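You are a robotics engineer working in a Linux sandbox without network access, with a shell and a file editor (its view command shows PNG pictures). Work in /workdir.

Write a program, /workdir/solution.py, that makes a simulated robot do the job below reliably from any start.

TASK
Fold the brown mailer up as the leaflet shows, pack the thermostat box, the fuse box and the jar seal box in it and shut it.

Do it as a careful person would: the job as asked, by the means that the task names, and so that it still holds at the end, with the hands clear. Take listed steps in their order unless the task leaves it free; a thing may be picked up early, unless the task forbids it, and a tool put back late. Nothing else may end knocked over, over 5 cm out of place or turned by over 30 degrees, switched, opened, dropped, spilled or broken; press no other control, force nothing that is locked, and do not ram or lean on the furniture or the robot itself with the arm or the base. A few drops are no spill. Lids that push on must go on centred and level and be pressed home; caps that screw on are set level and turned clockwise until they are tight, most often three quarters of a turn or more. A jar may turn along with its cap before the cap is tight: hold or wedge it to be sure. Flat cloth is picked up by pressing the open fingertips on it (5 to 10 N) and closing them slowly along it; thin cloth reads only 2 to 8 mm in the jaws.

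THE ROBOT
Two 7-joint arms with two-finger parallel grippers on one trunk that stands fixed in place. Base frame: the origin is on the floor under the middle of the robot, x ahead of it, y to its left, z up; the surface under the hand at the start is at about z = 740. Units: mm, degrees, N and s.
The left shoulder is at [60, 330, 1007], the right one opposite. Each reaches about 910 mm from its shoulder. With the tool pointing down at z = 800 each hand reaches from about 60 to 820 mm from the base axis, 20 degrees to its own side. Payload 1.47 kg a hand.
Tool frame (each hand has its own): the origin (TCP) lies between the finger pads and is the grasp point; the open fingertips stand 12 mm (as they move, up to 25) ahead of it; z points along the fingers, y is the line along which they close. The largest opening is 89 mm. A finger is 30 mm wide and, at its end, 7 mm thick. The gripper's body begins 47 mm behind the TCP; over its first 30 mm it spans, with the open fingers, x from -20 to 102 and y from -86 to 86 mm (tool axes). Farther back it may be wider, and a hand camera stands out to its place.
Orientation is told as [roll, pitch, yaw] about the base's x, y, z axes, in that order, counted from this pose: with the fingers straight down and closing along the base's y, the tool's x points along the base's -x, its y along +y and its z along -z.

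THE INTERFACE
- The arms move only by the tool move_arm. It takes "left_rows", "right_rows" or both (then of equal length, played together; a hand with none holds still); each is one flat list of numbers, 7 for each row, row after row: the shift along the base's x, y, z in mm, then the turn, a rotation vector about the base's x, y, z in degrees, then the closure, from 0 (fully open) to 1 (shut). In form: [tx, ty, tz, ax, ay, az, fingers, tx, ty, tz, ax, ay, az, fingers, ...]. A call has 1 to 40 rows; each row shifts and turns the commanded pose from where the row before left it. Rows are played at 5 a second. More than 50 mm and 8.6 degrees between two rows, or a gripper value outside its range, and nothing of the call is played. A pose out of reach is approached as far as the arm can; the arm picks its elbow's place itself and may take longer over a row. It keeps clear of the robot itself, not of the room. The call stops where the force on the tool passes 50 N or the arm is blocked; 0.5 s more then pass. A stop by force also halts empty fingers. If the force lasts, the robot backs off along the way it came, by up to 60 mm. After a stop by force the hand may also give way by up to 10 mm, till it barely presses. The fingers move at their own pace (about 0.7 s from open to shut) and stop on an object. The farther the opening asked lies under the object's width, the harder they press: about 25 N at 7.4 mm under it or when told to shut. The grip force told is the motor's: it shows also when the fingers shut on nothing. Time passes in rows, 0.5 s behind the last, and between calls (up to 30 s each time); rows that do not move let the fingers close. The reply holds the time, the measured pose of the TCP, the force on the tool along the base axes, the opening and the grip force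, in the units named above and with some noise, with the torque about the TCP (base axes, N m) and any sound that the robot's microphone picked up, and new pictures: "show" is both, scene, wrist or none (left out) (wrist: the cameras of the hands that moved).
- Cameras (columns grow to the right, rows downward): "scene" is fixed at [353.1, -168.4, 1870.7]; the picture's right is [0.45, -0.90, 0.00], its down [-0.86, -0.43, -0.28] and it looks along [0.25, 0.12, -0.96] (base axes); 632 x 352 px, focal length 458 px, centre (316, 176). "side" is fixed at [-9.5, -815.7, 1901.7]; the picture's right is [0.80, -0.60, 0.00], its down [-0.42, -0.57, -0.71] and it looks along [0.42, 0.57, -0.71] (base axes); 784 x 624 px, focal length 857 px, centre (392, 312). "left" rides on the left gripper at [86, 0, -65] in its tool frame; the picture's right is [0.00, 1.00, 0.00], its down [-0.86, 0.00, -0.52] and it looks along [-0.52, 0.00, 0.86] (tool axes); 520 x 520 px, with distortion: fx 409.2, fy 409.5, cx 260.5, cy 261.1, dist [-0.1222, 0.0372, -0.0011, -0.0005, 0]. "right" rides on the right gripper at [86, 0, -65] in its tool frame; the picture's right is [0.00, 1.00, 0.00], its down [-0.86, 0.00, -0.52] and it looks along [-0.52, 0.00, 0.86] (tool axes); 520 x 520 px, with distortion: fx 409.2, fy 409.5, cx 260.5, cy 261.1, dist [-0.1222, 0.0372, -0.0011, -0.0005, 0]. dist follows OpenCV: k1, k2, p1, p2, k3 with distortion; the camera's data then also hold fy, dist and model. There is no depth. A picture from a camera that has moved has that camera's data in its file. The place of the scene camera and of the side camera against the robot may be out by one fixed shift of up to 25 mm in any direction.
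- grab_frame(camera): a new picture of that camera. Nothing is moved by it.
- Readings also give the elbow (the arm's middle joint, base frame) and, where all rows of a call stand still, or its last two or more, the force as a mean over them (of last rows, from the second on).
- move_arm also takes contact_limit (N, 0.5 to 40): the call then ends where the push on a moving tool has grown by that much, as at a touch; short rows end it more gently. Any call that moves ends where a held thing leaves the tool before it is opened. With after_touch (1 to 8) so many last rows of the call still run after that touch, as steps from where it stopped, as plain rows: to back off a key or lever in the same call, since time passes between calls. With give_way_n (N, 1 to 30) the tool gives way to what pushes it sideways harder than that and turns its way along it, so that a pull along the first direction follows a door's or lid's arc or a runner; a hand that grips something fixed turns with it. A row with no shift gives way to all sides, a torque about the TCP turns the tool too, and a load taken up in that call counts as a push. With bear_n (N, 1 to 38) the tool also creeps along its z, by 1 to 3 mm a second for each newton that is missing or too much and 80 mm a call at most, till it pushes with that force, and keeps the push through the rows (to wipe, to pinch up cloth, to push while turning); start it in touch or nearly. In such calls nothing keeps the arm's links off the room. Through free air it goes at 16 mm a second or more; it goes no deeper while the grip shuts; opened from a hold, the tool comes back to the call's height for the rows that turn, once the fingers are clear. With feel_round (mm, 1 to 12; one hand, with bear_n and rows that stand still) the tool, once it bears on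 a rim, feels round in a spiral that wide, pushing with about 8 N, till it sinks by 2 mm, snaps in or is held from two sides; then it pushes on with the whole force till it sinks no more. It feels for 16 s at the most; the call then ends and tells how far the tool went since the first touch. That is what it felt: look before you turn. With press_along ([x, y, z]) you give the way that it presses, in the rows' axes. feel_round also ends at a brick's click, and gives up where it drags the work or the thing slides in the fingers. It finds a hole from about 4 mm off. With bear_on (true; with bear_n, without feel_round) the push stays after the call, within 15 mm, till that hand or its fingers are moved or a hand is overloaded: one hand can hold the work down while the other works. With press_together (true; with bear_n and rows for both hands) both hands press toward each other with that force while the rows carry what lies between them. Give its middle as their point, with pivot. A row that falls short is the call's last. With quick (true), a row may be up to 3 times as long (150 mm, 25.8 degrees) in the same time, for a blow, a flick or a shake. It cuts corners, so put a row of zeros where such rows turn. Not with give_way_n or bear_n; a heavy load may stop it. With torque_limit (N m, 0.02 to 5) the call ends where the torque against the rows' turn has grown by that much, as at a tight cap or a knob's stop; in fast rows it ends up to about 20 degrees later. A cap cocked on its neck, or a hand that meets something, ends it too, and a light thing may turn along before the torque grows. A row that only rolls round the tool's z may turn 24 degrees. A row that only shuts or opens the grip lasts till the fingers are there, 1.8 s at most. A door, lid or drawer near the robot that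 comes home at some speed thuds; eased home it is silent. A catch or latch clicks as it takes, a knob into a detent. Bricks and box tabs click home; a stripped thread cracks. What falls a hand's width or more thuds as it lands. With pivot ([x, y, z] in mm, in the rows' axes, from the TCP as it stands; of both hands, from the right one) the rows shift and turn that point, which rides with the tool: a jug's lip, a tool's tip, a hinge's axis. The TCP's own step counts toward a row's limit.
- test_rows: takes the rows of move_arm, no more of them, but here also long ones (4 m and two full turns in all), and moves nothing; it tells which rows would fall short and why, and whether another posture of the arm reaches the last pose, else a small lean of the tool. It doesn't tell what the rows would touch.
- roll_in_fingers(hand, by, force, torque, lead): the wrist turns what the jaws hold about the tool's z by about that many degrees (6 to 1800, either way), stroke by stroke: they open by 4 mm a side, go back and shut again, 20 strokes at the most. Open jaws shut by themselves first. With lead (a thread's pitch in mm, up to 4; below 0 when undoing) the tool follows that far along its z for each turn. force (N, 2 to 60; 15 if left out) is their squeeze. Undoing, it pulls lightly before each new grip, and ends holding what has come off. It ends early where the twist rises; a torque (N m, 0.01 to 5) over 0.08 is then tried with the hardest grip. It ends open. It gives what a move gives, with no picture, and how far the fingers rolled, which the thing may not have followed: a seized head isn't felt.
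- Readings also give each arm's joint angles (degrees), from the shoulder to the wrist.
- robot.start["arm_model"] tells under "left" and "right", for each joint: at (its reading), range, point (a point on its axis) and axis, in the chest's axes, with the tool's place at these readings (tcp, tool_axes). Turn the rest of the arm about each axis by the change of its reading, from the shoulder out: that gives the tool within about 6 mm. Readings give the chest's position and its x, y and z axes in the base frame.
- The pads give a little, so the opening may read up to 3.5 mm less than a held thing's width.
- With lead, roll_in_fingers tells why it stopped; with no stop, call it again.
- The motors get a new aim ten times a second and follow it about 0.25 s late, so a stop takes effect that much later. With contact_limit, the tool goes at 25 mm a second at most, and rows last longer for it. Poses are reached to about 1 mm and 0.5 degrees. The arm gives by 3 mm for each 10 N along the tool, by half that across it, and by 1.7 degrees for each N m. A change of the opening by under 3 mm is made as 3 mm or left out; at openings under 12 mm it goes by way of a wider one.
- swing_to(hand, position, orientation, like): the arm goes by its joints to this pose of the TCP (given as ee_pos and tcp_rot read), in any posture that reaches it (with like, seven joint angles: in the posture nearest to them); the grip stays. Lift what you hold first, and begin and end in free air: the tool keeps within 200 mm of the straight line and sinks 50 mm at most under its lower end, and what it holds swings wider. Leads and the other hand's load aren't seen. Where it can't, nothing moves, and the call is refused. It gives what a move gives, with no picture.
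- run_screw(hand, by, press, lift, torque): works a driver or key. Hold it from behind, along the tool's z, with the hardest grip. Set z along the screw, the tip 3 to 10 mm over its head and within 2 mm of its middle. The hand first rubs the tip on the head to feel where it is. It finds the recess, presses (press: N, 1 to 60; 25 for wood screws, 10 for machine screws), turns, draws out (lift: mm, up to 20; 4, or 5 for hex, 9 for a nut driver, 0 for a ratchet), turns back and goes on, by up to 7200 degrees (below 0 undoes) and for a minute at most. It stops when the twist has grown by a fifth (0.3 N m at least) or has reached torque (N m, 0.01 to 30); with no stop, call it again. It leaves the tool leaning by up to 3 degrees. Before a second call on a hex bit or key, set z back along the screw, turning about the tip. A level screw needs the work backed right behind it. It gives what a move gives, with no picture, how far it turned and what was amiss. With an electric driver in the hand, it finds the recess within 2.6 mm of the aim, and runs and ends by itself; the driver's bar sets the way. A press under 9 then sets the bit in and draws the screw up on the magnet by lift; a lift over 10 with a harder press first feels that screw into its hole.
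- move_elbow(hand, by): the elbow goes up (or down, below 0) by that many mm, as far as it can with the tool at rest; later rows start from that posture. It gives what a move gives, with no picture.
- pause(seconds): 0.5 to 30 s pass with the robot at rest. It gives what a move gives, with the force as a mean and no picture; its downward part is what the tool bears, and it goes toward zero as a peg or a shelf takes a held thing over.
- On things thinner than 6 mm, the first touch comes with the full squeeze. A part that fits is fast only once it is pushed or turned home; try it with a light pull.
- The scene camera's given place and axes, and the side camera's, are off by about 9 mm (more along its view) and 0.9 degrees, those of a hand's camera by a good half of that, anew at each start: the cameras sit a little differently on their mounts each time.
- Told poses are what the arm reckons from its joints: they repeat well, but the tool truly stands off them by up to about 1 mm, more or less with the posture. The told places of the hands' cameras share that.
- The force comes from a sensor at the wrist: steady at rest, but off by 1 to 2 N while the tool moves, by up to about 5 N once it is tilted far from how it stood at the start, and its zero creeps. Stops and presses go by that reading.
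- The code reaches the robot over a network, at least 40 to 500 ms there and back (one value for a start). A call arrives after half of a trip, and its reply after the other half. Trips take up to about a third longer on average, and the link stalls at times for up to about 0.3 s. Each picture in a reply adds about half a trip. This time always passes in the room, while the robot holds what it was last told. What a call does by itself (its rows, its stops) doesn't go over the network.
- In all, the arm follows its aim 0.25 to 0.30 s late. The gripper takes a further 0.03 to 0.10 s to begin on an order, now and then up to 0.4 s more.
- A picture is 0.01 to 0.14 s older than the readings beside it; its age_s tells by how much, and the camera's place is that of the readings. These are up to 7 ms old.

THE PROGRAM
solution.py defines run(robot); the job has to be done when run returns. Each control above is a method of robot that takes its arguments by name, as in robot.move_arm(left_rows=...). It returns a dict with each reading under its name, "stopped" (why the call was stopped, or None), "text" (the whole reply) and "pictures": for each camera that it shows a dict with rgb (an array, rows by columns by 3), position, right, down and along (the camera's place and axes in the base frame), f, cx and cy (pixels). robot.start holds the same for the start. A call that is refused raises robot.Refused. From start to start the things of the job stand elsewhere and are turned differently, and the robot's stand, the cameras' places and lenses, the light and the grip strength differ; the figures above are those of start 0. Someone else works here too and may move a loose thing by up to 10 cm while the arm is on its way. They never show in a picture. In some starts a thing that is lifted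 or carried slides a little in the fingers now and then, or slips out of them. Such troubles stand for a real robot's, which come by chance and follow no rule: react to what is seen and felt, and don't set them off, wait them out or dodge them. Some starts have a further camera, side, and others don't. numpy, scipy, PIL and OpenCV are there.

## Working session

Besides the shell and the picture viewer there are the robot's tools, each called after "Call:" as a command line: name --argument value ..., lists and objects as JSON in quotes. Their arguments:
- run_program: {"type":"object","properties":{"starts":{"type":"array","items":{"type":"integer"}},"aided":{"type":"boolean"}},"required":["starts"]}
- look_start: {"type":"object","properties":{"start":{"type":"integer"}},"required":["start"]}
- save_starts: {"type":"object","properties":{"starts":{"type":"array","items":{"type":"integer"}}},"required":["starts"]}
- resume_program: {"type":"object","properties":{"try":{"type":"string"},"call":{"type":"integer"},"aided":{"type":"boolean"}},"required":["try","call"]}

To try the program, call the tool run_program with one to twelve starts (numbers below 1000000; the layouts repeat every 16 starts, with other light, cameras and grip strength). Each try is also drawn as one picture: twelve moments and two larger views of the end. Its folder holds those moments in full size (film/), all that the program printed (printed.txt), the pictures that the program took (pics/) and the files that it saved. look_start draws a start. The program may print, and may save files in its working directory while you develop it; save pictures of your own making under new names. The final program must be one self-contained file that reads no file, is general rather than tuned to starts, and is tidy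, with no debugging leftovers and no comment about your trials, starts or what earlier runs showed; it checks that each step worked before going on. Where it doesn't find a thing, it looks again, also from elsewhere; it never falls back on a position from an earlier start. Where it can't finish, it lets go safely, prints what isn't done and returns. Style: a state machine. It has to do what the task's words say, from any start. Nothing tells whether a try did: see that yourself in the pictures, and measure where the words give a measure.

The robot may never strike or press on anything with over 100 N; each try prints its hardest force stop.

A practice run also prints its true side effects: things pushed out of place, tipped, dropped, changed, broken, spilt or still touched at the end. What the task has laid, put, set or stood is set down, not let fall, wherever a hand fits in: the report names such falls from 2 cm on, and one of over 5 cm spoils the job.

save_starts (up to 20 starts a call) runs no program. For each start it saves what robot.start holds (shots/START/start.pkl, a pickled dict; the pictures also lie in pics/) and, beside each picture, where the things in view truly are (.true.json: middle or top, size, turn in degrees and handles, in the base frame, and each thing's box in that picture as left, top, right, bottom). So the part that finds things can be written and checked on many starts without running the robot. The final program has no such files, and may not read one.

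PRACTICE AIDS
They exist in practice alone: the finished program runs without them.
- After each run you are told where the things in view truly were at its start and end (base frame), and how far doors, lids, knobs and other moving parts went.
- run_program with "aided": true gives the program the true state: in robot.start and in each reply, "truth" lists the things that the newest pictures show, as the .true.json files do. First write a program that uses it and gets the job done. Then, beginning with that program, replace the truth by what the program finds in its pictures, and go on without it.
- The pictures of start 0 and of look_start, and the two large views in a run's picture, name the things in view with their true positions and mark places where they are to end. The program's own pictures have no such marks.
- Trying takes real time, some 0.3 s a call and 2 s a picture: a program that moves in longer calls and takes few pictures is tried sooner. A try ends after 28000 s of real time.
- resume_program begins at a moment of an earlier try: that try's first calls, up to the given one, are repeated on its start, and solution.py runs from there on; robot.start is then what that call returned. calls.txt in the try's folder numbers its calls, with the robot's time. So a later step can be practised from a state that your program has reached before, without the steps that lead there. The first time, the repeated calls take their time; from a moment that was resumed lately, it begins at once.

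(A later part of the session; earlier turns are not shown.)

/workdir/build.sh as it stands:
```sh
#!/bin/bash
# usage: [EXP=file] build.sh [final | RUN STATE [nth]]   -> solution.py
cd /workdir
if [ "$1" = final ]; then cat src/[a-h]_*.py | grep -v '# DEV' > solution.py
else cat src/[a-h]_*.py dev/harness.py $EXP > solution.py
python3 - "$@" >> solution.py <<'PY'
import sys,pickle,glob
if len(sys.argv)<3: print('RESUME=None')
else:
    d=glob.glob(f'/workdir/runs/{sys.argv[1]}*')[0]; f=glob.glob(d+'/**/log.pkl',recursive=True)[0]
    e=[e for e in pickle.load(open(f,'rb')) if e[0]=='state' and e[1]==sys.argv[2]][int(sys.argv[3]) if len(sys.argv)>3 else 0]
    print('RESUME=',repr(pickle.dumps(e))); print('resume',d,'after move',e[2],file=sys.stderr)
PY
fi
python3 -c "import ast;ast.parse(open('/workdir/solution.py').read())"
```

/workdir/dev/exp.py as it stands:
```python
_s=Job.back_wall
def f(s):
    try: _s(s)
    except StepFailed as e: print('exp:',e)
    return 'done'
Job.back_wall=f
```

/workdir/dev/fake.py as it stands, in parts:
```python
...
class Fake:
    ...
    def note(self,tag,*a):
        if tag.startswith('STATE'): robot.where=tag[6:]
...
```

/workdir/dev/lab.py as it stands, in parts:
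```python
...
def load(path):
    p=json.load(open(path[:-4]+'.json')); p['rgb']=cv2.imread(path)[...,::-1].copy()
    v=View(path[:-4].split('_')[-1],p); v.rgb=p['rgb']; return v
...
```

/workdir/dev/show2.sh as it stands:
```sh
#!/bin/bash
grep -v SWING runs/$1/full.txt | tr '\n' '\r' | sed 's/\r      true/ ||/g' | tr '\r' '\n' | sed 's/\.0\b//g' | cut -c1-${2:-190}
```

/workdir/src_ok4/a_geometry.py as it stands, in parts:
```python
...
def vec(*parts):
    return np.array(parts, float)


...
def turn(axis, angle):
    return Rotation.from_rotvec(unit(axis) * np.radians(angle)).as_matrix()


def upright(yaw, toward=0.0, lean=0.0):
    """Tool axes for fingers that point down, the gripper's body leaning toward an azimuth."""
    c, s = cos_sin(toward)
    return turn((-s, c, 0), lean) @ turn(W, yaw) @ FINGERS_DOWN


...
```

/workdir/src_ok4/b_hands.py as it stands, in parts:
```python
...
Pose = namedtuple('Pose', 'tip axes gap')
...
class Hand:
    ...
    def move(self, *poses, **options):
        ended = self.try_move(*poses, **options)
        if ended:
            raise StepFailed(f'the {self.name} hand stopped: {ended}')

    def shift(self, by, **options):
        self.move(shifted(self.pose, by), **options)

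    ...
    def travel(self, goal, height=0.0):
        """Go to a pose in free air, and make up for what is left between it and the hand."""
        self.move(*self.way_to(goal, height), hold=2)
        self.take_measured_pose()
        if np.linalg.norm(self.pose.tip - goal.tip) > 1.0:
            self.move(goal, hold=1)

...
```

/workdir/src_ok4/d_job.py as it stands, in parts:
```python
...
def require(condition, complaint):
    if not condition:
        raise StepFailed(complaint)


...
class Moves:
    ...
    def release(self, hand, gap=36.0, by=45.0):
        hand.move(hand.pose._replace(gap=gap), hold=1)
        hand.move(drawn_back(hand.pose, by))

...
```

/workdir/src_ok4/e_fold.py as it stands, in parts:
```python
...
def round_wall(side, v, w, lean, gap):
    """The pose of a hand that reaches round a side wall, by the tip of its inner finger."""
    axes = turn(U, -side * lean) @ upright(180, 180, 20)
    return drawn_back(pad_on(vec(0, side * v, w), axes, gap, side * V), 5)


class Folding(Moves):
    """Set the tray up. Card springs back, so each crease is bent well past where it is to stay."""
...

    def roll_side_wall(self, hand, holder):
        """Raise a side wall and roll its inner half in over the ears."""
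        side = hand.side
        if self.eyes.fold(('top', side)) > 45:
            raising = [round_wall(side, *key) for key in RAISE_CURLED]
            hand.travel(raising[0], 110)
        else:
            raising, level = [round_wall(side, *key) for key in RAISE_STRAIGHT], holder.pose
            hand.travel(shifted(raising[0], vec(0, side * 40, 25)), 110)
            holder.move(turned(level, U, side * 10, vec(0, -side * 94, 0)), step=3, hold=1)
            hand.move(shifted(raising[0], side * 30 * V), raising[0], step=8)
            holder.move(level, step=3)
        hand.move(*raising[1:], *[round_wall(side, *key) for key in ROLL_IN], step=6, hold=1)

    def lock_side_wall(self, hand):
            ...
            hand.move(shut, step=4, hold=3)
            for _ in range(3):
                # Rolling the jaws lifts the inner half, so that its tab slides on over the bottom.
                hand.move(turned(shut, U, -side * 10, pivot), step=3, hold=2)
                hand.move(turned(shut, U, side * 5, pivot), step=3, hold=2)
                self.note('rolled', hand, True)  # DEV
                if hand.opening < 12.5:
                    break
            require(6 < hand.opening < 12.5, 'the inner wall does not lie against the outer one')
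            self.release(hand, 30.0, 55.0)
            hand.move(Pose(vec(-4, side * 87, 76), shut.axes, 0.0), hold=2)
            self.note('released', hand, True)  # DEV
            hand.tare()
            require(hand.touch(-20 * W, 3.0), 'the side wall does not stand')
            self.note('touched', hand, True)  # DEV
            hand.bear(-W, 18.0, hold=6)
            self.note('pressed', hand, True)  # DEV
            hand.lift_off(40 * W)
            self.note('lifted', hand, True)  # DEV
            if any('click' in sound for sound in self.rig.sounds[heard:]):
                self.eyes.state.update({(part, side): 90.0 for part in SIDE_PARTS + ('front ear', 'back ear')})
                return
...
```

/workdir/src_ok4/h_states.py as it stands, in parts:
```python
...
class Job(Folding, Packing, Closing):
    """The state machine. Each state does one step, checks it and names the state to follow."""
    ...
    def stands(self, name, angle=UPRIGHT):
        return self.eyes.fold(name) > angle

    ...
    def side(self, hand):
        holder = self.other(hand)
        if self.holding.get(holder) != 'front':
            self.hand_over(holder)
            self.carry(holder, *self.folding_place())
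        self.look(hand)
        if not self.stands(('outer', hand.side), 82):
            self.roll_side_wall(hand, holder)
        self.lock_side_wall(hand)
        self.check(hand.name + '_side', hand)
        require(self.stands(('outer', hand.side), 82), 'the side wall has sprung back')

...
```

```bash
cd /workdir && for k in 1 3 4 5 6; do echo "== $k"; grep -E '^back t|^90 t' runs/082_start$k/full.txt | sed 's/ t=[0-9]* #[0-9]*//;s/  */ /g' | cut -c1-70 | tr '\n' ';' | sed 's/back l//g'; echo; dev/show2.sh 082_start$k 400 | grep -E '^back pressed' | sed 's/.*||//'; dev/show2.sh 082_start$k 400 | grep -E '^(rolled|lifted)' | head -3 | sed -E 's/ t=.*gap/ gap/; s/\|\|.*\) //; s/e[LR][FB]=[0-9]* ?//g'; python3 - <<E
import pickle
L=pickle.load(open('runs/082_start$k/log.pkl','rb'))
print('B', [round(e[4]['brown mailer back wall']['now']) for e in L if e[0]=='follow' and 'brown mailer back wall' in e[4] and e[4]['brown mailer back wall']['now']>5][:10])
E
done
```

```text
== 1
90 l [45.8 94. 85.6] F [-0.5 -3. -1.2] gap 3.2 ; [-20.2 89.2 55.2] F [-3.4 -1.2 16.1] gap 3.2 ; [-22.4 89.3 51.8] F [-3.8 -0.9 18.1] gap 3.2 ; [-24.2 88.9 49.2] F [-4.1 -1. 19.8] gap 3.2 ; [-25.3 88.9 46.7] F [-4.6 -0. 22.3] gap 3.6 ; [-26.6 88.4 44. ] F [-4.3 -0.2 22.8] gap 3.6 ; [-29. 88.6 38.5] F [-3.1 -0.8 19.4] gap 4.0 ; [-30.4 88.3 34.9] F [-2.7 -1.4 18.4] gap 4.0 ;
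 ([558, 209, 741], 22) F=75 LID=-16 eLB=-74 eLF=-11 wL=-42
rolled gap 10.8 ['heard: click'] B=84 F=89 LI=99 LO=90 LT=82 wL=-22
lifted gap 0  B=88 F=89 LI=85 LO=90 LT=94 wL=-22
rolled gap 10.4  F=89 LI=85 LO=90 LT=94 RI=110 RO=90 RT=70 
B [95, 92, 83, 83, 83, 84, 84, 89, 89, 89]
== 3
90 l [46.6 94.7 86.1] F [-0.6 -3.3 -1. ] gap 3.2 ; [-19.8 89.6 54.3] F [-3.4 -2.4 12.7] gap 3.2 ; [-20.8 89.1 50.9] F [-3.3 -2.5 14. ] gap 3.2 ; [-22.1 88.9 48.5] F [-1.6 -2.3 14.3] gap 3.6 ; [-23.2 88.6 45.6] F [-1.3 -2.7 15.2] gap 4.0 ; [-24.4 88.3 42.7] F [-1.3 -3.2 18. ] gap 4.4 ; [-25.3 88.5 40.4] F [-1.1 -1.9 20.6] gap 4.8 ; [-27.1 88.3 37. ] F [-1.6 -3.1 19.3] gap 4.8 ;
 ([604, 214, 741], 23) LID=-8 eLB=-52 eLF=-12 eRB=-52 wL=-42
rolled gap 10.4  B=81 F=89 LI=107 LO=90 LT=74 wL=-21
lifted gap 0  B=88 F=89 LI=95 LO=90 LT=84 wL=-21
rolled gap 10  F=89 LI=95 LO=90 LT=84 RI=110 RO=90 RT=70 
B [91, 88, 81, 81, 81, 81, 81, 88, 88, 89]
== 4
90 l [46.5 94. 84.8] F [-0.7 -1.7 -0.3] gap 3.6 ; [-19.2 88.4 52.4] F [-1.3 -2.9 10.6] gap 3.2 ; [-21.1 88.2 49.8] F [-0.6 -3.8 11.5] gap 3.6 ; [-22.2 87.8 46.6] F [-0.2 -3.4 13.3] gap 4.0 ; [-23.3 87.6 43.6] F [-0.1 -4.1 14.7] gap 4.4 ; [-24.5 87.4 41. ] F [ 0.9 -4.6 15.8] gap 5.1 ; [-25.8 87.4 39.2] F [ 0.5 -3.3 22.1] gap 5.1 ; [-25.8 87.4 38.9] F [-0.5 -1.8 29.5] gap 5.5 ; [-26.3 87.4 37.7] F [-0.4 -0.1 34.7] gap 6.1 ;
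 ([548, 205, 741], 23) eLB=-43 eLF=-16 eRB=-41 eRF=-16 wL=-42
rolled gap 10.1  B=80 F=88 LI=113 LO=90 LT=67 wL=-22
lifted gap 0  B=80 F=89 LI=64 LO=40 LT=37 wL=-22
rolled gap 34.4  B=80 F=89 LI=76 LO=40 LT=46 wL=-22
B [89, 86, 80, 80, 80, 80, 80, 81, 81, 82]
== 5
90 l [47.1 95.3 85.8] F [ 0. -2.2 -0.6] gap 3.2 ; [-18. 91.5 54. ] F [-1. 0.9 14.1] gap 3.2 ; [-19.9 91.3 51. ] F [-2. 1.5 13.8] gap 3.2 ; [-21. 90.9 48.5] F [-1.6 -0.1 15.8] gap 3.2 ; [-21.8 90.3 45.8] F [-1.2 0. 17.5] gap 3.6 ; [-22.7 89.6 42.9] F [ 0.7 -1.3 18.1] gap 4.0 ; [-24.2 89.4 39.3] F [ 0.9 -1.1 18.2] gap 4.7 ; [-26.1 88.9 34.6] F [ 1.9 1.4 20.6] gap 5.0 ;
 ([555, 209, 741], 22) LID=-8 eLB=-64 eLF=-14 eRB=-61 wL=-42
rolled gap 10.8  B=82 F=89 LI=105 LO=90 LT=75 wL=-21
lifted gap 0  F=89 LI=90 LO=90 LT=89 wL=-21
rolled gap 10.1  F=89 LI=90 LO=90 LT=89 RI=110 RO=90 RT=70 
B [92, 89, 80, 80, 80, 82, 82, 88, 88, 89]
== 6
90 l [47.1 94.1 85.4] F [ 0.3 -1.8 0.6] gap 3.2 ; [-19.3 88.2 55.3] F [-3.1 -2.6 19.1] gap 3.2 ; [-21.9 88. 51.8] F [-4.7 -1.4 19.7] gap 3.2 ; [-23.6 88. 49.5] F [-5. -0.9 21.3] gap 3.2 ; [-24.9 88.1 47. ] F [-4.8 -0.1 24. ] gap 3.2 ; [-26.7 87.9 43. ] F [-4.4 -0.3 22.6] gap 3.2 ; [-29.1 88. 37.8] F [-4.1 -1.2 18.6] gap 3.2 ;
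 ([554, 211, 741], 21) LID=-18 eLB=-72 eLF=-13 eRF=-13 wL=-42
rolled gap 10.7 ['heard: click'] B=82 F=88 LI=99 LO=90 LT=81 wL=-20
lifted gap 0  B=88 F=89 LI=85 LID=-2 LO=90 LT=94 wL=-20
rolled gap 9.9  F=89 LI=85 LO=90 LT=94 RI=111 RO=90 RT=69 
B [93, 90, 82, 82, 82, 82, 82, 88, 89, 89]
```

```bash
cd /workdir && python3 - <<'E'
p='src/e_fold.py'; s=open(p).read()
s=s.replace("""            require(6 < hand.opening < 12.5, 'the inner wall does not lie against the outer one')
""","""            require(6 < hand.opening < 12.5, 'the inner wall does not lie against the outer one')
            # The jaws slip on the outer half and draw the inner one down.
            for _ in range(3):
                hand.shift(-3 * W, step=1.0, hold=2)
                self.note('drawn', hand, True)  # DEV
""")
open(p,'w').write(s)
open('dev/exp.py','w').write('''_s=Job.left_side
def f(s):
    try: _s(s)
    except StepFailed as e: print('exp:',e)
    return 'done'
Job.left_side=f
''')
E
EXP=dev/exp.py ./build.sh 082_start4 left_side
```

```text
resume /workdir/runs/082_start4 after move 171
```

Call:
resume_program --try "082_start4" --call 171 --aided true

```text
start 4: the program ran to its end; ended at 385 s after 36 calls; force stops 0; side effects: parcel front is still touched; parcel left front ear is still touched; parcel lid is still touched; parcel left back ear is still touched; parcel left inner is still touched; picture: runs/083_start4/film.png
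truly, at the start (base frame, mm): brown mailer middle [573.0, 161.0, 741.0], turned -99.0 degrees; thermostat box middle [598.0, -121.0, 758.0], turned 101.0 degrees; brown mailer inside top [577.0, 160.0, 743.0], turned -99.0 degrees; fuse box middle [677.0, -105.0, 758.0], turned 101.0 degrees; jar seal box middle [755.0, -89.0, 758.0], turned 101.0 degrees; brown mailer right inner wall middle [543.0, -23.0, 741.0], turned to -0.0 degrees (shut 90.0, open 0.0); brown mailer right wall top middle [548.0, 8.0, 741.0], turned to -0.0 degrees (shut 90.0, open 0.0); brown mailer right front ear middle [480.0, 63.0, 741.0], turned to -0.0 degrees (shut 90.0, open 0.0); brown mailer right outer wall middle [553.0, 40.0, 741.0], turned to -0.0 degrees (shut 90.0, open 0.0); brown mailer front wall middle [496.0, 173.0, 741.0], turned to 0.0 degrees (shut 90.0, open 0.0); brown mailer left front ear middle [515.0, 282.0, 741.0], turned to -0.0 degrees (shut 90.0, open 0.0); spares order board middle [682.0, -104.0, 745.0], turned 101.0 degrees; brown mailer right back ear middle [631.0, 39.0, 741.0], turned to 0.0 degrees (shut 90.0, open 0.0); brown mailer left outer wall middle [592.0, 282.0, 741.0], turned to -0.0 degrees (shut 90.0, open 0.0); brown mailer left wall top middle [597.0, 314.0, 741.0], turned to -0.0 degrees (shut 90.0, open 0.0); brown mailer left inner wall middle [602.0, 345.0, 741.0], turned to -0.0 degrees (shut 90.0, open 0.0)
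truly, at the end (base frame, mm): brown mailer middle [556.0, 202.0, 744.0], turned -76.0 degrees; thermostat box middle [598.0, -121.0, 758.0], turned 101.0 degrees; brown mailer inside top [560.0, 202.0, 745.0], turned -76.0 degrees; fuse box middle [677.0, -105.0, 758.0], turned 101.0 degrees; jar seal box middle [755.0, -89.0, 758.0], turned 101.0 degrees; brown mailer left front ear middle [507.0, 283.0, 773.0], turned to 85.2 degrees (shut 90.0, open 0.0); brown mailer front wall middle [508.0, 189.0, 772.0], turned to 89.3 degrees (shut 90.0, open 0.0); brown mailer left back ear middle [563.0, 297.0, 774.0], turned to 84.6 degrees (shut 90.0, open 0.0); brown mailer left inner wall middle [526.0, 324.0, 760.0], turned to 81.5 degrees (shut 90.0, open 0.0); brown mailer left outer wall middle [527.0, 320.0, 745.0], turned to -3.2 degrees (shut 90.0, open 0.0); brown mailer right front ear middle [551.0, 104.0, 769.0], turned to 83.0 degrees (shut 90.0, open 0.0); brown mailer left wall top middle [520.0, 349.0, 747.0], turned to 79.5 degrees (shut 90.0, open 0.0); brown mailer left lid wing middle [589.0, 312.0, 851.0], turned to -21.8 degrees (shut 90.0, open 0.0); brown mailer right back ear middle [608.0, 117.0, 770.0], turned to 80.5 degrees (shut 90.0, open 0.0); brown mailer back wall middle [606.0, 213.0, 773.0], turned to 86.2 degrees (shut 90.0, open 0.0); brown mailer right outer wall middle [586.0, 83.0, 742.0], turned to 1.3 degrees (shut 90.0, open 0.0)
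truly, parts that move: brown mailer right inner wall turns from 90 (shut) to 0 (open) degrees: -0 at the start, -0 to 1.3 on the way, 0 at the end; brown mailer right wall top turns from 90 (shut) to 0 (open) degrees: -0 at the start, -0.1 to 1.1 on the way, 1.1 at the end; brown mailer right front ear turns from 90 (shut) to 0 (open) degrees: -0 at the start, -37.8 to 155.9 on the way, 83 at the end; brown mailer right outer wall turns from 90 (shut) to 0 (open) degrees: -0 at the start, -2.8 to 8.9 on the way, 1.3 at the end; brown mailer front wall turns from 90 (shut) to 0 (open) degrees: 0 at the start, 0 to 149.7 on the way, 89.3 at the end; brown mailer left front ear turns from 90 (shut) to 0 (open) degrees: -0 at the start, -37.8 to 155.9 on the way, 85.2 at the end; brown mailer right back ear turns from 90 (shut) to 0 (open) degrees: 0 at the start, -41.1 to 152.7 on the way, 80.5 at the end; brown mailer left outer wall turns from 90 (shut) to 0 (open) degrees: -0 at the start, -3.2 to 90.4 on the way, -3.2 at the end
exp: the inner wall does not lie against the outer one
The mailer is folded, packed and shut.
```

```bash
cd /workdir && dev/show2.sh 083_start4 250 | sed -E 's/e[R][FB]=[0-9]* ?//g; s/wL=-?[0-9]+//' | head -12
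```

```text
STATE left_side t=332 #171 
    see p1 sl [555.4 203.7  14.9] err [ 0.4  0.7 -0.1] 0.94 /81 eLB=85/79
rolled t=359 #182 l [-2.1 89.9 32. ] F [ 1.2 -0.3  3.7] gap 10.4  || ([555, 204, 743], 15) B=80 F=89 LI=112 LO=90 LT=68 eLB=90 eLF=90 
drawn t=360 #184 l [-2.1 89.9 30. ] F [-1.4 -0.8  6.4] gap 10.4  || ([555, 203, 742], 15) B=80 F=89 LI=111 LO=90 LT=69 eLB=90 eLF=90 
drawn t=362 #186 l [-1.  89.7 29.6] F [-0.4  0.4 12. ] gap 10.4  || ([555, 203, 742], 15) B=80 F=89 LI=111 LO=90 LT=69 eLB=90 eLF=90 
drawn t=364 #188 l [-0.6 89.7 29.4] F [-5.   2.4 19.3] gap 10.8  || ([556, 203, 741], 15) B=80 F=89 LI=111 LO=90 LT=69 eLB=90 eLF=90 
released t=369 #192 l [-4.1 88.5 75.1] F [ 0.2 -0.3  0.4] gap 0  || ([555, 203, 742], 15) B=80 F=88 LI=70 LO=53 LT=40 eLB=79 eLF=85 
touched t=372 #195 l [-4.  88.  68.8] F [ 0.1 -0.   0.7] gap 0  || ([555, 203, 742], 15) B=80 F=88 LI=76 LO=51 LT=42 eLB=79 eLF=85 
pressed t=374 #197 l [-2.8 85.3 67.2] F [-6.7 -0.8 16.9] gap 0  || ([556, 202, 742], 15) B=80 F=88 LI=79 LO=53 LT=39 eLB=84 eLF=85 
lifted t=375 #199 l [ -4.5  87.5 101.9] F [ 0.  -0.3 -0.4] gap 0  || ([555, 203, 742], 15) B=80 F=88 LI=66 LO=51 LT=38 eLB=79 eLF=85 
rolled t=384 #206 l [ 0.3 90.7 35.1] F [2.8 3.9 4.7] gap 3.6  || ([556, 202, 744], 14) B=86 F=89 LI=82 LO=-3 LT=80 eLB=85 eLF=85 
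exp: the inner wall does not lie against the outer one
```

```bash
cd /workdir && python3 - <<'E'
import pickle,re
for k in (1,6):
    L=pickle.load(open(f'runs/082_start{k}/log.pkl','rb'))
    calls={}
    for l in open(f'runs/082_start{k}/calls.txt'):
        m=re.match(r'\s*(\d+)\D+?([\d.]+) ?s',l)
        if m: calls[int(m.group(1))]=float(m.group(2))
    last=0; out=[]
    for e in L:
        if e[0]=='move': last=e[1]
        if e[0]=='state': out.append(e[1])
        if e[0]=='follow':
            g=lambda n: e[4].get('brown mailer '+n,{}).get('now')
            if (g('back wall') or 0)>5 or (g('front wall') or 0)>5: out.append(f"t{calls.get(last,0):.0f} B={g('back wall')} F={g('front wall')} eRB={g('right back ear')}")
        if e[0]=='state' and e[1]=='right_side': break
    print(k,'; '.join(out))
E
head -3 runs/082_start1/calls.txt | cut -c1-120
```

```text
1 survey; slide_to_edge; front_wall; t140 B=0.0 F=83.6 eRB=0.1; t148 B=0.0 F=83.6 eRB=None; back_wall; t167 B=0.0 F=88.8 eRB=0.1; right_ears; t262 B=95.2 F=75.0 eRB=None; t276 B=92.2 F=88.5 eRB=None; t314 B=83.1 F=88.3 eRB=78.0; left_ears; t326 B=83.2 F=83.8 eRB=78.0; t345 B=83.0 F=88.5 eRB=77.9; t382 B=83.6 F=88.4 eRB=77.9; left_side; t382 B=83.6 F=88.4 eRB=77.9; t436 B=88.6 F=89.1 eRB=77.9; right_side
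6 survey; slide_to_edge; front_wall; t122 B=0.0 F=83.1 eRB=0.0; t129 B=0.0 F=83.1 eRB=None; back_wall; t148 B=-0.0 F=89.0 eRB=0.0; right_ears; t231 B=93.2 F=78.1 eRB=None; t245 B=90.2 F=88.7 eRB=None; t280 B=82.3 F=88.6 eRB=78.5; left_ears; t292 B=82.4 F=83.3 eRB=78.5; t310 B=81.9 F=88.4 eRB=78.5; t345 B=81.8 F=88.5 eRB=78.5; left_side; t345 B=81.8 F=88.5 eRB=78.5; t394 B=88.5 F=88.8 eRB=78.4; right_side
1 0.2 s grab_frame
2 3.9 s move_arm
3 4.2 s grab_frame
```

```bash
cd /workdir && python3 - <<'E'
from PIL import Image
im=Image.open('runs/083_start4/film.png'); print(im.size)
im.crop((0,600,1280,1000)).save('/tmp/a.png')
E
grep -n "FINGERS_DOWN" src/*.py | head -3
```

```text
(1280, 1000)
src/a_geometry.py:24:FINGERS_DOWN = np.diag([-1.0, 1.0, -1.0])
src/a_geometry.py:56:    return turn((-s, c, 0), lean) @ turn(W, yaw) @ FINGERS_DOWN
src/b_hands.py:102:        return Rotation.from_euler('xyz', self.reading('tcp_rot'), True).as_matrix() @ FINGERS_DOWN
```

View /tmp/a.png

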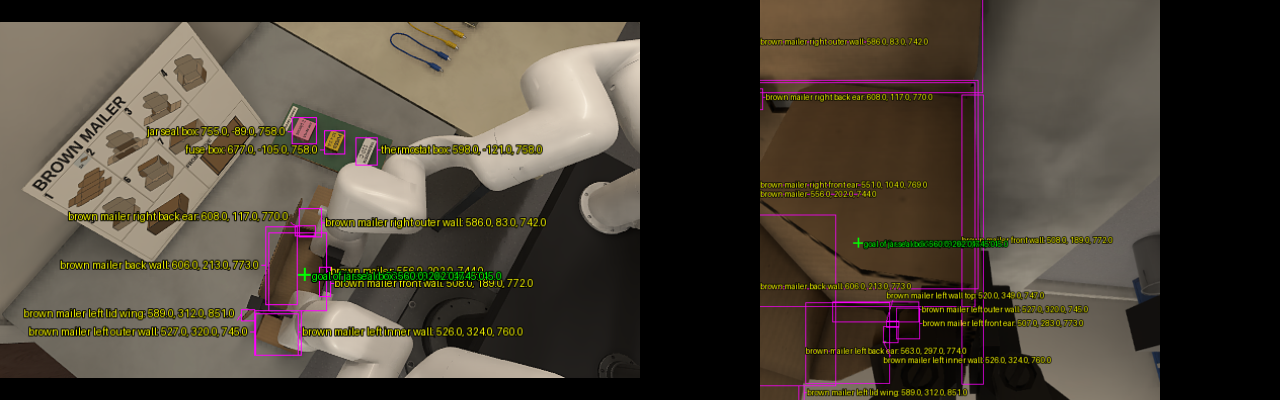

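```bash
cd /workdir && python3 - <<'E'
p='src/e_fold.py'; s=open(p).read()
a=s.index("            # The jaws slip on the outer half"); b=s.index("            self.release(hand, 30.0, 55.0)")
s=s[:a]+s[b:]
s=s.replace('''    def roll_side_wall(self''','''    def right_back_wall(self, hand):
        """Nudge the lid from behind, so that the back wall stands upright and its ears lie level."""
        def behind(u, v=55):
            return Pose(vec(u, hand.side * v, 110), upright(hand.side * 60, hand.side * 60, 55), 0.0)

        hand.travel(behind(110, 170), 110)
        hand.move(behind(110), behind(85))
        hand.move(behind(32), step=10, hold=2)
        self.note('nudge', hand, True)  # DEV
        hand.move(behind(90), step=10)
        hand.move(behind(110, 170))
        self.note('nudged', hand, True)  # DEV
        self.eyes.state['back'] = 90.0

    def roll_side_wall(self''')
open(p,'w').write(s)
p='src/h_states.py'; s=open(p).read()
s=s.replace("""        if not self.stands(('outer', hand.side), 82):
            self.roll_side_wall""","""        if not self.stands(('outer', hand.side), 82):
            if not self.stands(('outer', holder.side), 82):
                self.right_back_wall(hand)
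            self.roll_side_wall""")
open(p,'w').write(s)
E
EXP=dev/exp.py ./build.sh 082_start4 left_side
```

```text
resume /workdir/runs/082_start4 after move 171
```

Call:
resume_program --try "082_start4" --call 171 --aided true

```text
start 4: the program ran to its end; ended at 392 s after 34 calls; force stops 0; side effects: parcel front is still touched; picture: runs/084_start4/film.png
truly, at the start (base frame, mm): brown mailer middle [573.0, 161.0, 741.0], turned -99.0 degrees; thermostat box middle [598.0, -121.0, 758.0], turned 101.0 degrees; brown mailer inside top [577.0, 160.0, 743.0], turned -99.0 degrees; fuse box middle [677.0, -105.0, 758.0], turned 101.0 degrees; jar seal box middle [755.0, -89.0, 758.0], turned 101.0 degrees; brown mailer right inner wall middle [543.0, -23.0, 741.0], turned to -0.0 degrees (shut 90.0, open 0.0); brown mailer right wall top middle [548.0, 8.0, 741.0], turned to -0.0 degrees (shut 90.0, open 0.0); brown mailer right front ear middle [480.0, 63.0, 741.0], turned to -0.0 degrees (shut 90.0, open 0.0); brown mailer right outer wall middle [553.0, 40.0, 741.0], turned to -0.0 degrees (shut 90.0, open 0.0); brown mailer front wall middle [496.0, 173.0, 741.0], turned to 0.0 degrees (shut 90.0, open 0.0); brown mailer left front ear middle [515.0, 282.0, 741.0], turned to -0.0 degrees (shut 90.0, open 0.0); spares order board middle [682.0, -104.0, 745.0], turned 101.0 degrees; brown mailer right back ear middle [631.0, 39.0, 741.0], turned to 0.0 degrees (shut 90.0, open 0.0); brown mailer left outer wall middle [592.0, 282.0, 741.0], turned to -0.0 degrees (shut 90.0, open 0.0); brown mailer left wall top middle [597.0, 314.0, 741.0], turned to -0.0 degrees (shut 90.0, open 0.0); brown mailer left inner wall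 middle [602.0, 345.0, 741.0], turned to -0.0 degrees (shut 90.0, open 0.0)
truly, at the end (base frame, mm): brown mailer middle [555.0, 202.0, 742.0], turned -75.0 degrees; thermostat box middle [598.0, -121.0, 758.0], turned 101.0 degrees; brown mailer inside top [559.0, 204.0, 743.0], turned -75.0 degrees; fuse box middle [677.0, -105.0, 758.0], turned 101.0 degrees; jar seal box middle [755.0, -89.0, 758.0], turned 101.0 degrees; brown mailer front wall middle [507.0, 189.0, 770.0], turned to 88.8 degrees (shut 90.0, open 0.0); brown mailer right front ear middle [552.0, 106.0, 770.0], turned to 83.0 degrees (shut 90.0, open 0.0); brown mailer right back ear middle [607.0, 120.0, 770.0], turned to 80.5 degrees (shut 90.0, open 0.0); brown mailer back wall middle [603.0, 216.0, 771.0], turned to 88.5 degrees (shut 90.0, open 0.0); brown mailer right outer wall middle [587.0, 84.0, 742.0], turned to 0.9 degrees (shut 90.0, open 0.0); brown mailer lid middle [601.0, 215.0, 847.0], turned to 5.2 degrees (shut 90.0, open 0.0); brown mailer right lid wing middle [627.0, 115.0, 847.0], turned to 0.6 degrees (shut 90.0, open 0.0); brown mailer left front ear middle [504.0, 282.0, 769.0], turned to 89.4 degrees (shut 90.0, open 0.0); brown mailer left inner wall middle [532.0, 286.0, 771.0], turned to 84.5 degrees (shut 90.0, open 0.0); brown mailer left wall top middle [531.0, 290.0, 799.0], turned to 94.8 degrees (shut 90.0, open 0.0); brown mailer right wall top middle [595.0, 53.0, 743.0], turned to 1.0 degrees (shut 90.0, open 0.0)
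truly, parts that move: brown mailer right inner wall turns from 90 (shut) to 0 (open) degrees: -0 at the start, -0 to -0 on the way, 0 at the end; brown mailer right wall top turns from 90 (shut) to 0 (open) degrees: -0 at the start, -0 to 1.1 on the way, 1 at the end; brown mailer right front ear turns from 90 (shut) to 0 (open) degrees: -0 at the start, -0 to 83.1 on the way, 83 at the end; brown mailer right outer wall turns from 90 (shut) to 0 (open) degrees: -0 at the start, -0 to 8.9 on the way, 0.9 at the end; brown mailer front wall turns from 90 (shut) to 0 (open) degrees: 0 at the start, 0 to 91.1 on the way, 88.8 at the end; brown mailer left front ear turns from 90 (shut) to 0 (open) degrees: -0 at the start, -0 to 90 on the way, 89.4 at the end; brown mailer right back ear turns from 90 (shut) to 0 (open) degrees: 0 at the start, 0 to 80.6 on the way, 80.5 at the end; brown mailer left outer wall turns from 90 (shut) to 0 (open) degrees: -0 at the start, -0 to 90.4 on the way, 89.5 at the end
The mailer is folded, packed and shut.
```

```bash
cd /workdir && dev/show2.sh 084_start4 250 | sed -E 's/e[R][FB]=[0-9]* ?//g' | head -12
```

```text
STATE left_side t=332 #171 
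    see p1 sl [555.4 203.5  14.9] err [ 0.4  0.5 -0.1] 0.95 /81 eLB=85/79
nudge t=340 #176 l [ 32.7  55.4 110.6] F [2.  0.3 2.1] gap 0  || ([554, 203, 743], 16) B=93 F=91 LID=15 eLB=79 eLF=83 wL=-18
nudged t=344 #179 l [109.8 169.4 111.5] F [0.1 0.1 0.1] gap 0  || ([555, 203, 742], 15) B=89 F=88 LID=7 eLB=79 eLF=83 wL=-18
rolled t=372 #189 l [ 0.4 88.6 36.9] F [2.3 2.  9.1] gap 10.1  || ([557, 203, 744], 14) B=84 F=88 LI=110 LO=90 LT=70 eLB=89 eLF=90 wL=-18
released t=376 #193 l [-4.1 88.2 74.7] F [ 0.2 -0.9  0.4] gap 0  || ([554, 206, 746], 15) B=85 F=88 LI=101 LO=90 LT=78 RO=2 eLB=89 eLF=89 wL=-18
touched t=380 #196 l [-4.5 87.8 66.7] F [-0.2 -0.   0.8] gap 0 ['heard: click'] || ([555, 202, 742], 15) B=87 F=89 LI=98 LID=5 LO=90 LT=81 eLB=89 eLF=89 wL=-18
pressed t=382 #198 l [-3.2 86.7 65. ] F [-5.9  1.2 17.3] gap 0  || ([555, 202, 742], 15) B=88 F=88 LI=84 LID=5 LO=90 LT=95 eLB=89 eLF=89 wL=-18
lifted t=383 #200 l [-4.8 87.9 98.8] F [ 0.1  0.4 -0.3] gap 0  || ([555, 202, 742], 15) B=88 F=89 LI=84 LID=5 LO=90 LT=95 eLB=89 eLF=89 wL=-18
    see p10 sl [555.3 203.3  15.1] err [0.3 1.3 0.1] 0.92 /80 LO=87 LT=94 LI=85
The mailer is folded, packed and shut.
```

```bash
cd /workdir && python3 - <<'E'
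p='src/e_fold.py'; s=open(p).read()
s=s.replace('''    """The pose of a hand that reaches round a side wall, by the tip of its inner finger."""
    axes = turn(U, -side * lean) @ upright(180, 180, 20)
''','''    """The pose of a hand that reaches round a side wall, by the tip of its inner finger.

    The more upright it is, the farther it leans to the front to keep its camera off the lid.
    """
    axes = turn(U, -side * lean) @ upright(180, 180, np.interp(lean, [26, 45], [30, 20]))
''')
s=s.replace("hand.move(behind(32), step=10, hold=2)","hand.move(behind(41), step=10, hold=2)")
open(p,'w').write(s)
E
dev/show2.sh 082_start5 170 | awk '/STATE pack/,0' | grep -v '^STATE' | sed -n '1,4p;14,26p'; cat src/f_pack.py
```

```text
    spot thermostat box p67 [ 748.9 -276.3  750.    47.7] 0.63 [ 1.9 -1.3  0.7]
    spot fuse box p67 [ 687.9 -221.3  750.1   47.8] 0.85 [-0.1 -0.3  0.8]
    spot jar seal box p67 [ 629.2 -167.6  750.1   47.6] 1.00 [ 0.2 -0.6  0.6]
    refine jar seal box p68 [ 630.4 -167.1  750.1   47.6] 1.00 [ 1.4 -0.1  0.6]
over t=616 #290 r [ 3.1 46.1 83.2] F [-0.1  0.   0. ] gap 33.5 
down t=624 #292 r [ 2.9 46.1 12.4] F [-0.2  0.1  0.3] gap 33.5 
    spot thermostat box p75 [ 748.8 -276.6  750.    47.7] 0.63 [ 1.8 -1.6  0.7]
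    refine thermostat box p76 None 0.30 None
pack: the thermostat box is not where it was seen
    spot thermostat box p77 [ 749.  -276.3  750.    47.7] 0.63 [ 2.  -1.3  0.7]
    refine thermostat box p78 None 0.30 None
pack: the thermostat box is not where it was seen
    spot thermostat box p79 [ 748.8 -276.3  750.    47.7] 0.63 [ 1.8 -1.3  0.7]
    refine thermostat box p80 None 0.38 None
pack: the thermostat box is not where it was seen
    spot thermostat box p81 [ 748.6 -276.2  750.    47.7] 0.63 [ 1.6 -1.2  0.7]
    refine thermostat box p82 None 0.36 None


# ---------------------------------------------------------------------------------- packing

Grip = namedtuple('Grip', 'name pose lean width across')


def tips_meet(pose, points):
    """Whether any of the points lies between the fingertips or under them."""
    x, y, _ = np.abs((points - pose.tip) @ pose.axes).T
    return bool(np.any((x < 18) & (y < pose.gap / 2 + 11)))


def grip_height(lean):
    """How high over a small box's foot the middle of the fingertips takes it."""
    return 5 + 15 * cos_sin(lean)[1]


class Packing(Moves):
    """Bring the small boxes into the tray with the right hand."""

    def foot(self, box):
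        return self.rig.frame.from_base(frame_of(box).origin)

    def view_from_above(self, place):
        """The right hand's view of a place, taken from over the mailer's height."""
        toward = azimuth(self.rig.frame.from_base(self.right.shoulder) - place)
        self.right.wander(looking_at(place, upright(toward, toward, 28), 385), 240)
        self.right.unwind()
        return self.eyes.view('right')

    def find_boxes(self, names):
        view = self.view_from_above(self.rig.frame.from_base(self.eyes.board.middle))
        return {name: self.eyes.spot(name, view) or self.search_box(name) for name in names}

    def search_box(self, name):
        """Look for a small box with the scene camera, and along the way to the tray."""
        self.park(self.right)
        scene = self.eyes.view('scene')
        self.eyes.find_board(scene)
        box = self.eyes.spot(name, scene)
        for place in ([self.foot(box)] if box else []) + [vec(0, -240, 0), vec(0, 0, 0)]:
            box = self.eyes.spot(name, self.view_from_above(place))
            if box:
                return box
        raise StepFailed(f'the {name} was not found')

    def in_tray(self, box):
        u, v, _ = self.foot(box)
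        return abs(u) < 47 and abs(v) < 85

    def rim(self, model, state):
        return self.rig.frame.from_base(np.vstack(model.placed(state)[0]))

    def grips(self, name, box, across):
        """Grips across a small box or by its ends, the more upright ones first."""
        kind, foot = ITEMS[name], self.foot(box)
        width = kind.width if across else kind.length
        outward = azimuth(foot - self.rig.frame.from_base(self.right.shoulder))
        yaw = outward + wrap(box['heading'] - self.rig.frame.heading + 90 * (not across) - outward, 180)
        for spin, lean in [(0, 12), (0, 18), (180, 10), (0, 25)] + [(0, 32), (0, 38)] * (not across):
            axes = upright(yaw + spin, yaw + spin + 180, lean)
            pose = Pose(foot + grip_height(lean) * W, axes, min(width + 16, FULL_GAP))
            yield Grip(name, pose, lean, width, across)

    def choose_grip(self, boxes):
        """A free grip in reach, across the nearest box that has one, or else by a box's ends."""
        hand, mailer = self.right, self.rim(MAILER, self.eyes.state)
        names = sorted(boxes, key=lambda name: np.linalg.norm(frame_of(boxes[name]).origin - hand.shoulder))
        for across, name in itertools.product((True, False), names):
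            others = [self.rim(BOXES[other], boxes[other]) for other in names if other != name]
            for grip in self.grips(name, boxes[name], across):
                above = shifted(grip.pose, 60 * W)
                if not (any(tips_meet(grip.pose, points) for points in others) or meets(grip.pose, mailer)
                        or meets(above, mailer)) and hand.reaches(hand.way_to(above, 90) + [grip.pose]):
                    return grip
        raise StepFailed('no small box can be taken')

    def pick(self, grip, box):
        """Take a small box. Returns whether it was still there to be taken."""
        hand = self.right
        hand.travel(shifted(grip.pose, 60 * W), 90)
        seen = self.eyes.refine(grip.name, box, self.eyes.view('right'))
        if not seen or np.linalg.norm(self.foot(seen) - self.foot(box)) > 7:
            return False
        pose = shifted(grip.pose, (self.foot(seen) - self.foot(box)) * (U + V))
        hand.move(shifted(pose, 60 * W), shifted(pose, 22 * W), hold=2)
        if not hand.touch(-22 * W, 5.0, step=4.0):
            hand.move(pose._replace(gap=grip.width - 5), hold=3)
            self.note('gripped', hand)  # DEV
            if abs(hand.opening - grip.width) < 3.5:
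                hand.holds = grip.width
                hand.shift(32 * W, step=10)
                return True
            hand.set_gap(pose.gap)
        hand.lift_off(60 * W)
        return False

    def set_down(self, at):
        """Lower what the right hand holds until it rests, there or higher up, and let go."""
        hand = self.right
        hand.tare()
        landed = hand.touch(at.tip - 5 * W - hand.pose.tip, 3.0, step=2.5)
        self.note('down', hand)  # DEV
        require(landed and abs(hand.opening - hand.holds) < 3.5, 'the small box was not set down')
        width, hand.holds = hand.holds, 0
        hand.set_gap(width + 5)
        hand.lift_off(80 * W)

    def bring_nearer(self, lean, others):
        """Set the held box down on the board's nearest free place."""
        hand, board = self.right, self.eyes.board
        spots = Frame(*board.middle, board.heading).to_base([(k, 0, 0) for k in np.arange(-90, 91, 10.0)])
        free = [spot for spot in spots if all(np.linalg.norm(spot - other) > 70 for other in others)]
        spot = min(free, key=lambda place: np.linalg.norm(place - hand.shoulder))
        at = hand.pose._replace(tip=self.rig.frame.from_base(spot) + grip_height(lean) * W)
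        hand.travel(shifted(at, 32 * W))
        self.set_down(at)

    def put_in(self, name, lean):
        """Carry the held box low over the table, lift it over the side wall and set it down."""
        hand = self.right
        aside = vec(-30, -255, max(hand.pose.tip[2], 50))
        hand.move(hand.pose._replace(tip=aside), step=30)
        hand.travel(Pose(aside, upright(0, 180, lean), hand.gap))
        require(self.eyes.locate(self.left), 'the mailer is not where it was')
        at = Pose(vec(3, ITEMS[name].slot, CARD + grip_height(lean)), upright(0, 180, lean), hand.gap)
        over = shifted(at, 72 * W)
        beside = over._replace(tip=vec(-10, -140, over.tip[2]))
        hand.move(at._replace(tip=vec(-20, -160, aside[2])), beside, over, step=30, hold=1)
        self.note('over', hand)  # DEV
        self.set_down(at)
        hand.move(*[hand.pose._replace(tip=vec(u, v, 100)) for u, v, _ in (beside.tip, aside)])
```

```bash
cd /workdir && cat src/c_3eyes.py; ls runs/082_start5/pics | sed -n '70,78p' | tr '\n' ' '; ls runs/082_start5/pics | wc -l
```

```text
class Eyes:
    """The cameras and what they have shown: the mailer's state, the table's edge, the board."""

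    def __init__(self, rig):
        self.rig = rig
        self.state = {'x': 600.0, 'y': 180.0, 'z': TABLE, 'heading': 0.0}
        self.table = {}
        self.edge = None
        self.board = None

    def view(self, camera):
        view = View(camera, self.rig.robot.grab_frame(camera=camera)['pictures'][camera])
        view.hide(self.rig.left.solids() + self.rig.right.solids(), self.state)
        if camera not in self.table:
            self.table[camera] = table_colour([view], self.state)
        return view

    def sights(self, views, thing='card'):
        return [(view, likeness(view, self.table[view.camera], thing)) for view in views]

    def keep(self, state):
        self.state = state
        self.rig.frame = frame_of(state)

    def fold(self, name):
        return self.state.get(name, 0.0)

    def find_blank(self, view):
        """Look for the flat blank in a view. Returns whether it is there."""
        sights = self.sights([view])
        state = search(sights, self.state, np.arange(-180, 180, 6.0))
        state, share = fit(MAILER, state, LOOSE, sights)
        if share > 0.6:
            self.keep(state)
        return share > 0.6

    def calibrate(self, views):
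        """Find how the hands' cameras and the scene camera sit, from views of the flat blank."""
        for camera in self.table:
            self.table[camera] = table_colour([view for view in views if view.camera == camera], self.state)
        near = self.sights([view for view in views if view.camera != 'scene'])
        far = self.sights([view for view in views if view.camera == 'scene'])
        mounts = {(hand, i): 4.0 if i < 3 else 0.5 for hand in ('left', 'right') for i in range(6)}
        state = search(near, self.state, self.state['heading'] + np.arange(-4, 5, 2.0))
        state, _ = fit(MAILER, state, {**LOOSE, **mounts}, near)
        state, _ = fit(MAILER, state, {('scene', i): 15.0 if i < 3 else 0.7 for i in range(6)}, far,
                       (24, 16, 12, 8, 5, 4, 3))
        if min(agreement(MAILER, state, [sight]) for sight in near + far) < 0.75:
            raise StepFailed('the views of the blank do not agree')
        self.keep(state)
        self.edge = table_edge(views, state)
        self.find_board(far[0][0])

    def find_board(self, view):
        found = patches(*self.sights([view], 'board')[0], self.state, TABLE + BOARD_TOP)
        self.board = max((patch for patch in found if patch.width > 60), key=lambda patch: patch.length,
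                         default=self.board)

    def locate(self, *hands, **options):
        return self.follow(self.sights([self.view(name) for name in ['scene'] + [h.name for h in hands]]),
                           **options)

    def follow(self, sights, unsure=()):
        """Bring the mailer's place and folds up to date. Returns whether it was recognised.

        unsure holds, for each part that may be far from where it was, the sets of folds to try.
        """
        frame = self.rig.frame
        guess = {**self.state, 'x': frame.origin[0], 'y': frame.origin[1], 'heading': frame.heading}
        state, share = settle(sights, guess, unsure)
        for _ in range(2):
            if share > 0.8:
                break
            guess = search(sights, guess, frame.heading + np.arange(-60, 61, 5.0))
            state, share = max((state, share), settle(sights, guess, unsure), key=lambda pair: pair[1])
        self.share = share  # DEV
        if share > 0.6:
            self.keep(state)
        return share > 0.6

    def spot(self, name, view):
        """The state of a small box in a view, or None. Of like things, that by the board counts."""
        kind, sights, fits = ITEMS[name], self.sights([view], name), []
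        for patch in patches(*sights[0], self.state, TABLE + BOARD_TOP + kind.height):
            astray = self.off_board(patch.middle)
            if (-10 < patch.length - kind.length < 24 and -6 < patch.width - kind.width < 24
                    and self.edge < patch.middle[0] < self.edge + 390
                    and (astray < 125 or patch.middle[1] > self.board.middle[1])):
                for heading in (patch.heading, patch.heading + 90):
                    guess = {**self.state, 'x': patch.middle[0], 'y': patch.middle[1],
                             'z': TABLE + BOARD_TOP * (astray <= 0), 'heading': heading}
                    box, share = fit(BOXES[name], guess, {**LOOSE, 'z': 0.5}, sights)
                    if share > 0.45:
                        fits.append((share - astray / 200, box))
        self.share = max(fits, key=lambda pair: pair[0], default=(0.0, None))[0]  # DEV
        return max(fits, key=lambda pair: pair[0], default=(0.0, None))[1]

    def refine(self, name, box, view):
        """The state of a small box in a view if it is still about where it was, or None."""
        box, share = fit(BOXES[name], box, LOOSE, self.sights([view], name), (24, 16, 12, 8, 5, 4))
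        self.share = share  # DEV
        return box if share > 0.4 else None

    def off_board(self, place):
        return distance_to(self.board, place[None])[0]
146_right.png 148_scene.json 148_scene.png 149_left.json 149_left.png 156_scene.json 156_scene.png 157_right.json 157_right.png 184
```

```bash
cd /workdir && python3 - <<'E'
import glob
from PIL import Image
f=sorted(glob.glob('runs/082_start5/pics/*.png'))
a=Image.open(f[74]).convert('RGB'); b=Image.open(f[75]).convert('RGB'); print(f[74],f[75])
im=Image.new('RGB',(1040,520)); im.paste(a,(0,0)); im.paste(b,(520,0)); im.save('/tmp/a.png')
E
sed -n '/^def likeness/,/^def /p;/^def table_colour/,/^def /p' src/c_2eyes.py src/c_1fit.py; grep -n "COLOUR\|TINT" src/*.py | head
```

```text
runs/082_start5/pics/309_right.png runs/082_start5/pics/313_right.png
def likeness(view, table, thing):
    """How like a thing's colour each pixel is, given the table's warmth and greenness."""
    grey = (np.abs(view.colour[..., :2] - table) < (0.1, 0.05)).all(-1) & ~view.dark & (view.hidden == 0)
    colour = view.colour - vec(*table, np.median(view.colour[grey, 2]) if grey.any() else 0.0)
    ramps = [np.clip((colour[..., i] - zero) / (one - zero), 0, 1) for i, zero, one in SHADES[thing]]
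    return (np.prod(ramps, axis=0) * ~view.dark).astype(np.float32)


def table_colour(views, state):
def table_colour(views, state):
    """The warmth and greenness of the table round the mailer."""
    plan = Plan((state['x'] - 100, state['y'] - 320), (state['x'] + 300, state['y'] + 320), TABLE, 6.0)
    colours = []
    for view in views:
        colour, seen = plan.spread(view, view.colour, state)
        colours.append(colour[seen & (colour[..., 2] > np.log(60)), :2])
    colours = np.vstack(colours)
    if len(colours) < 100:
        raise StepFailed(f'the {views[0].camera} camera does not show the table')
    return np.median(colours[colours[:, 0] < np.percentile(colours[:, 0], 10) + 0.2], axis=0)


def search(sights, state, headings):
```

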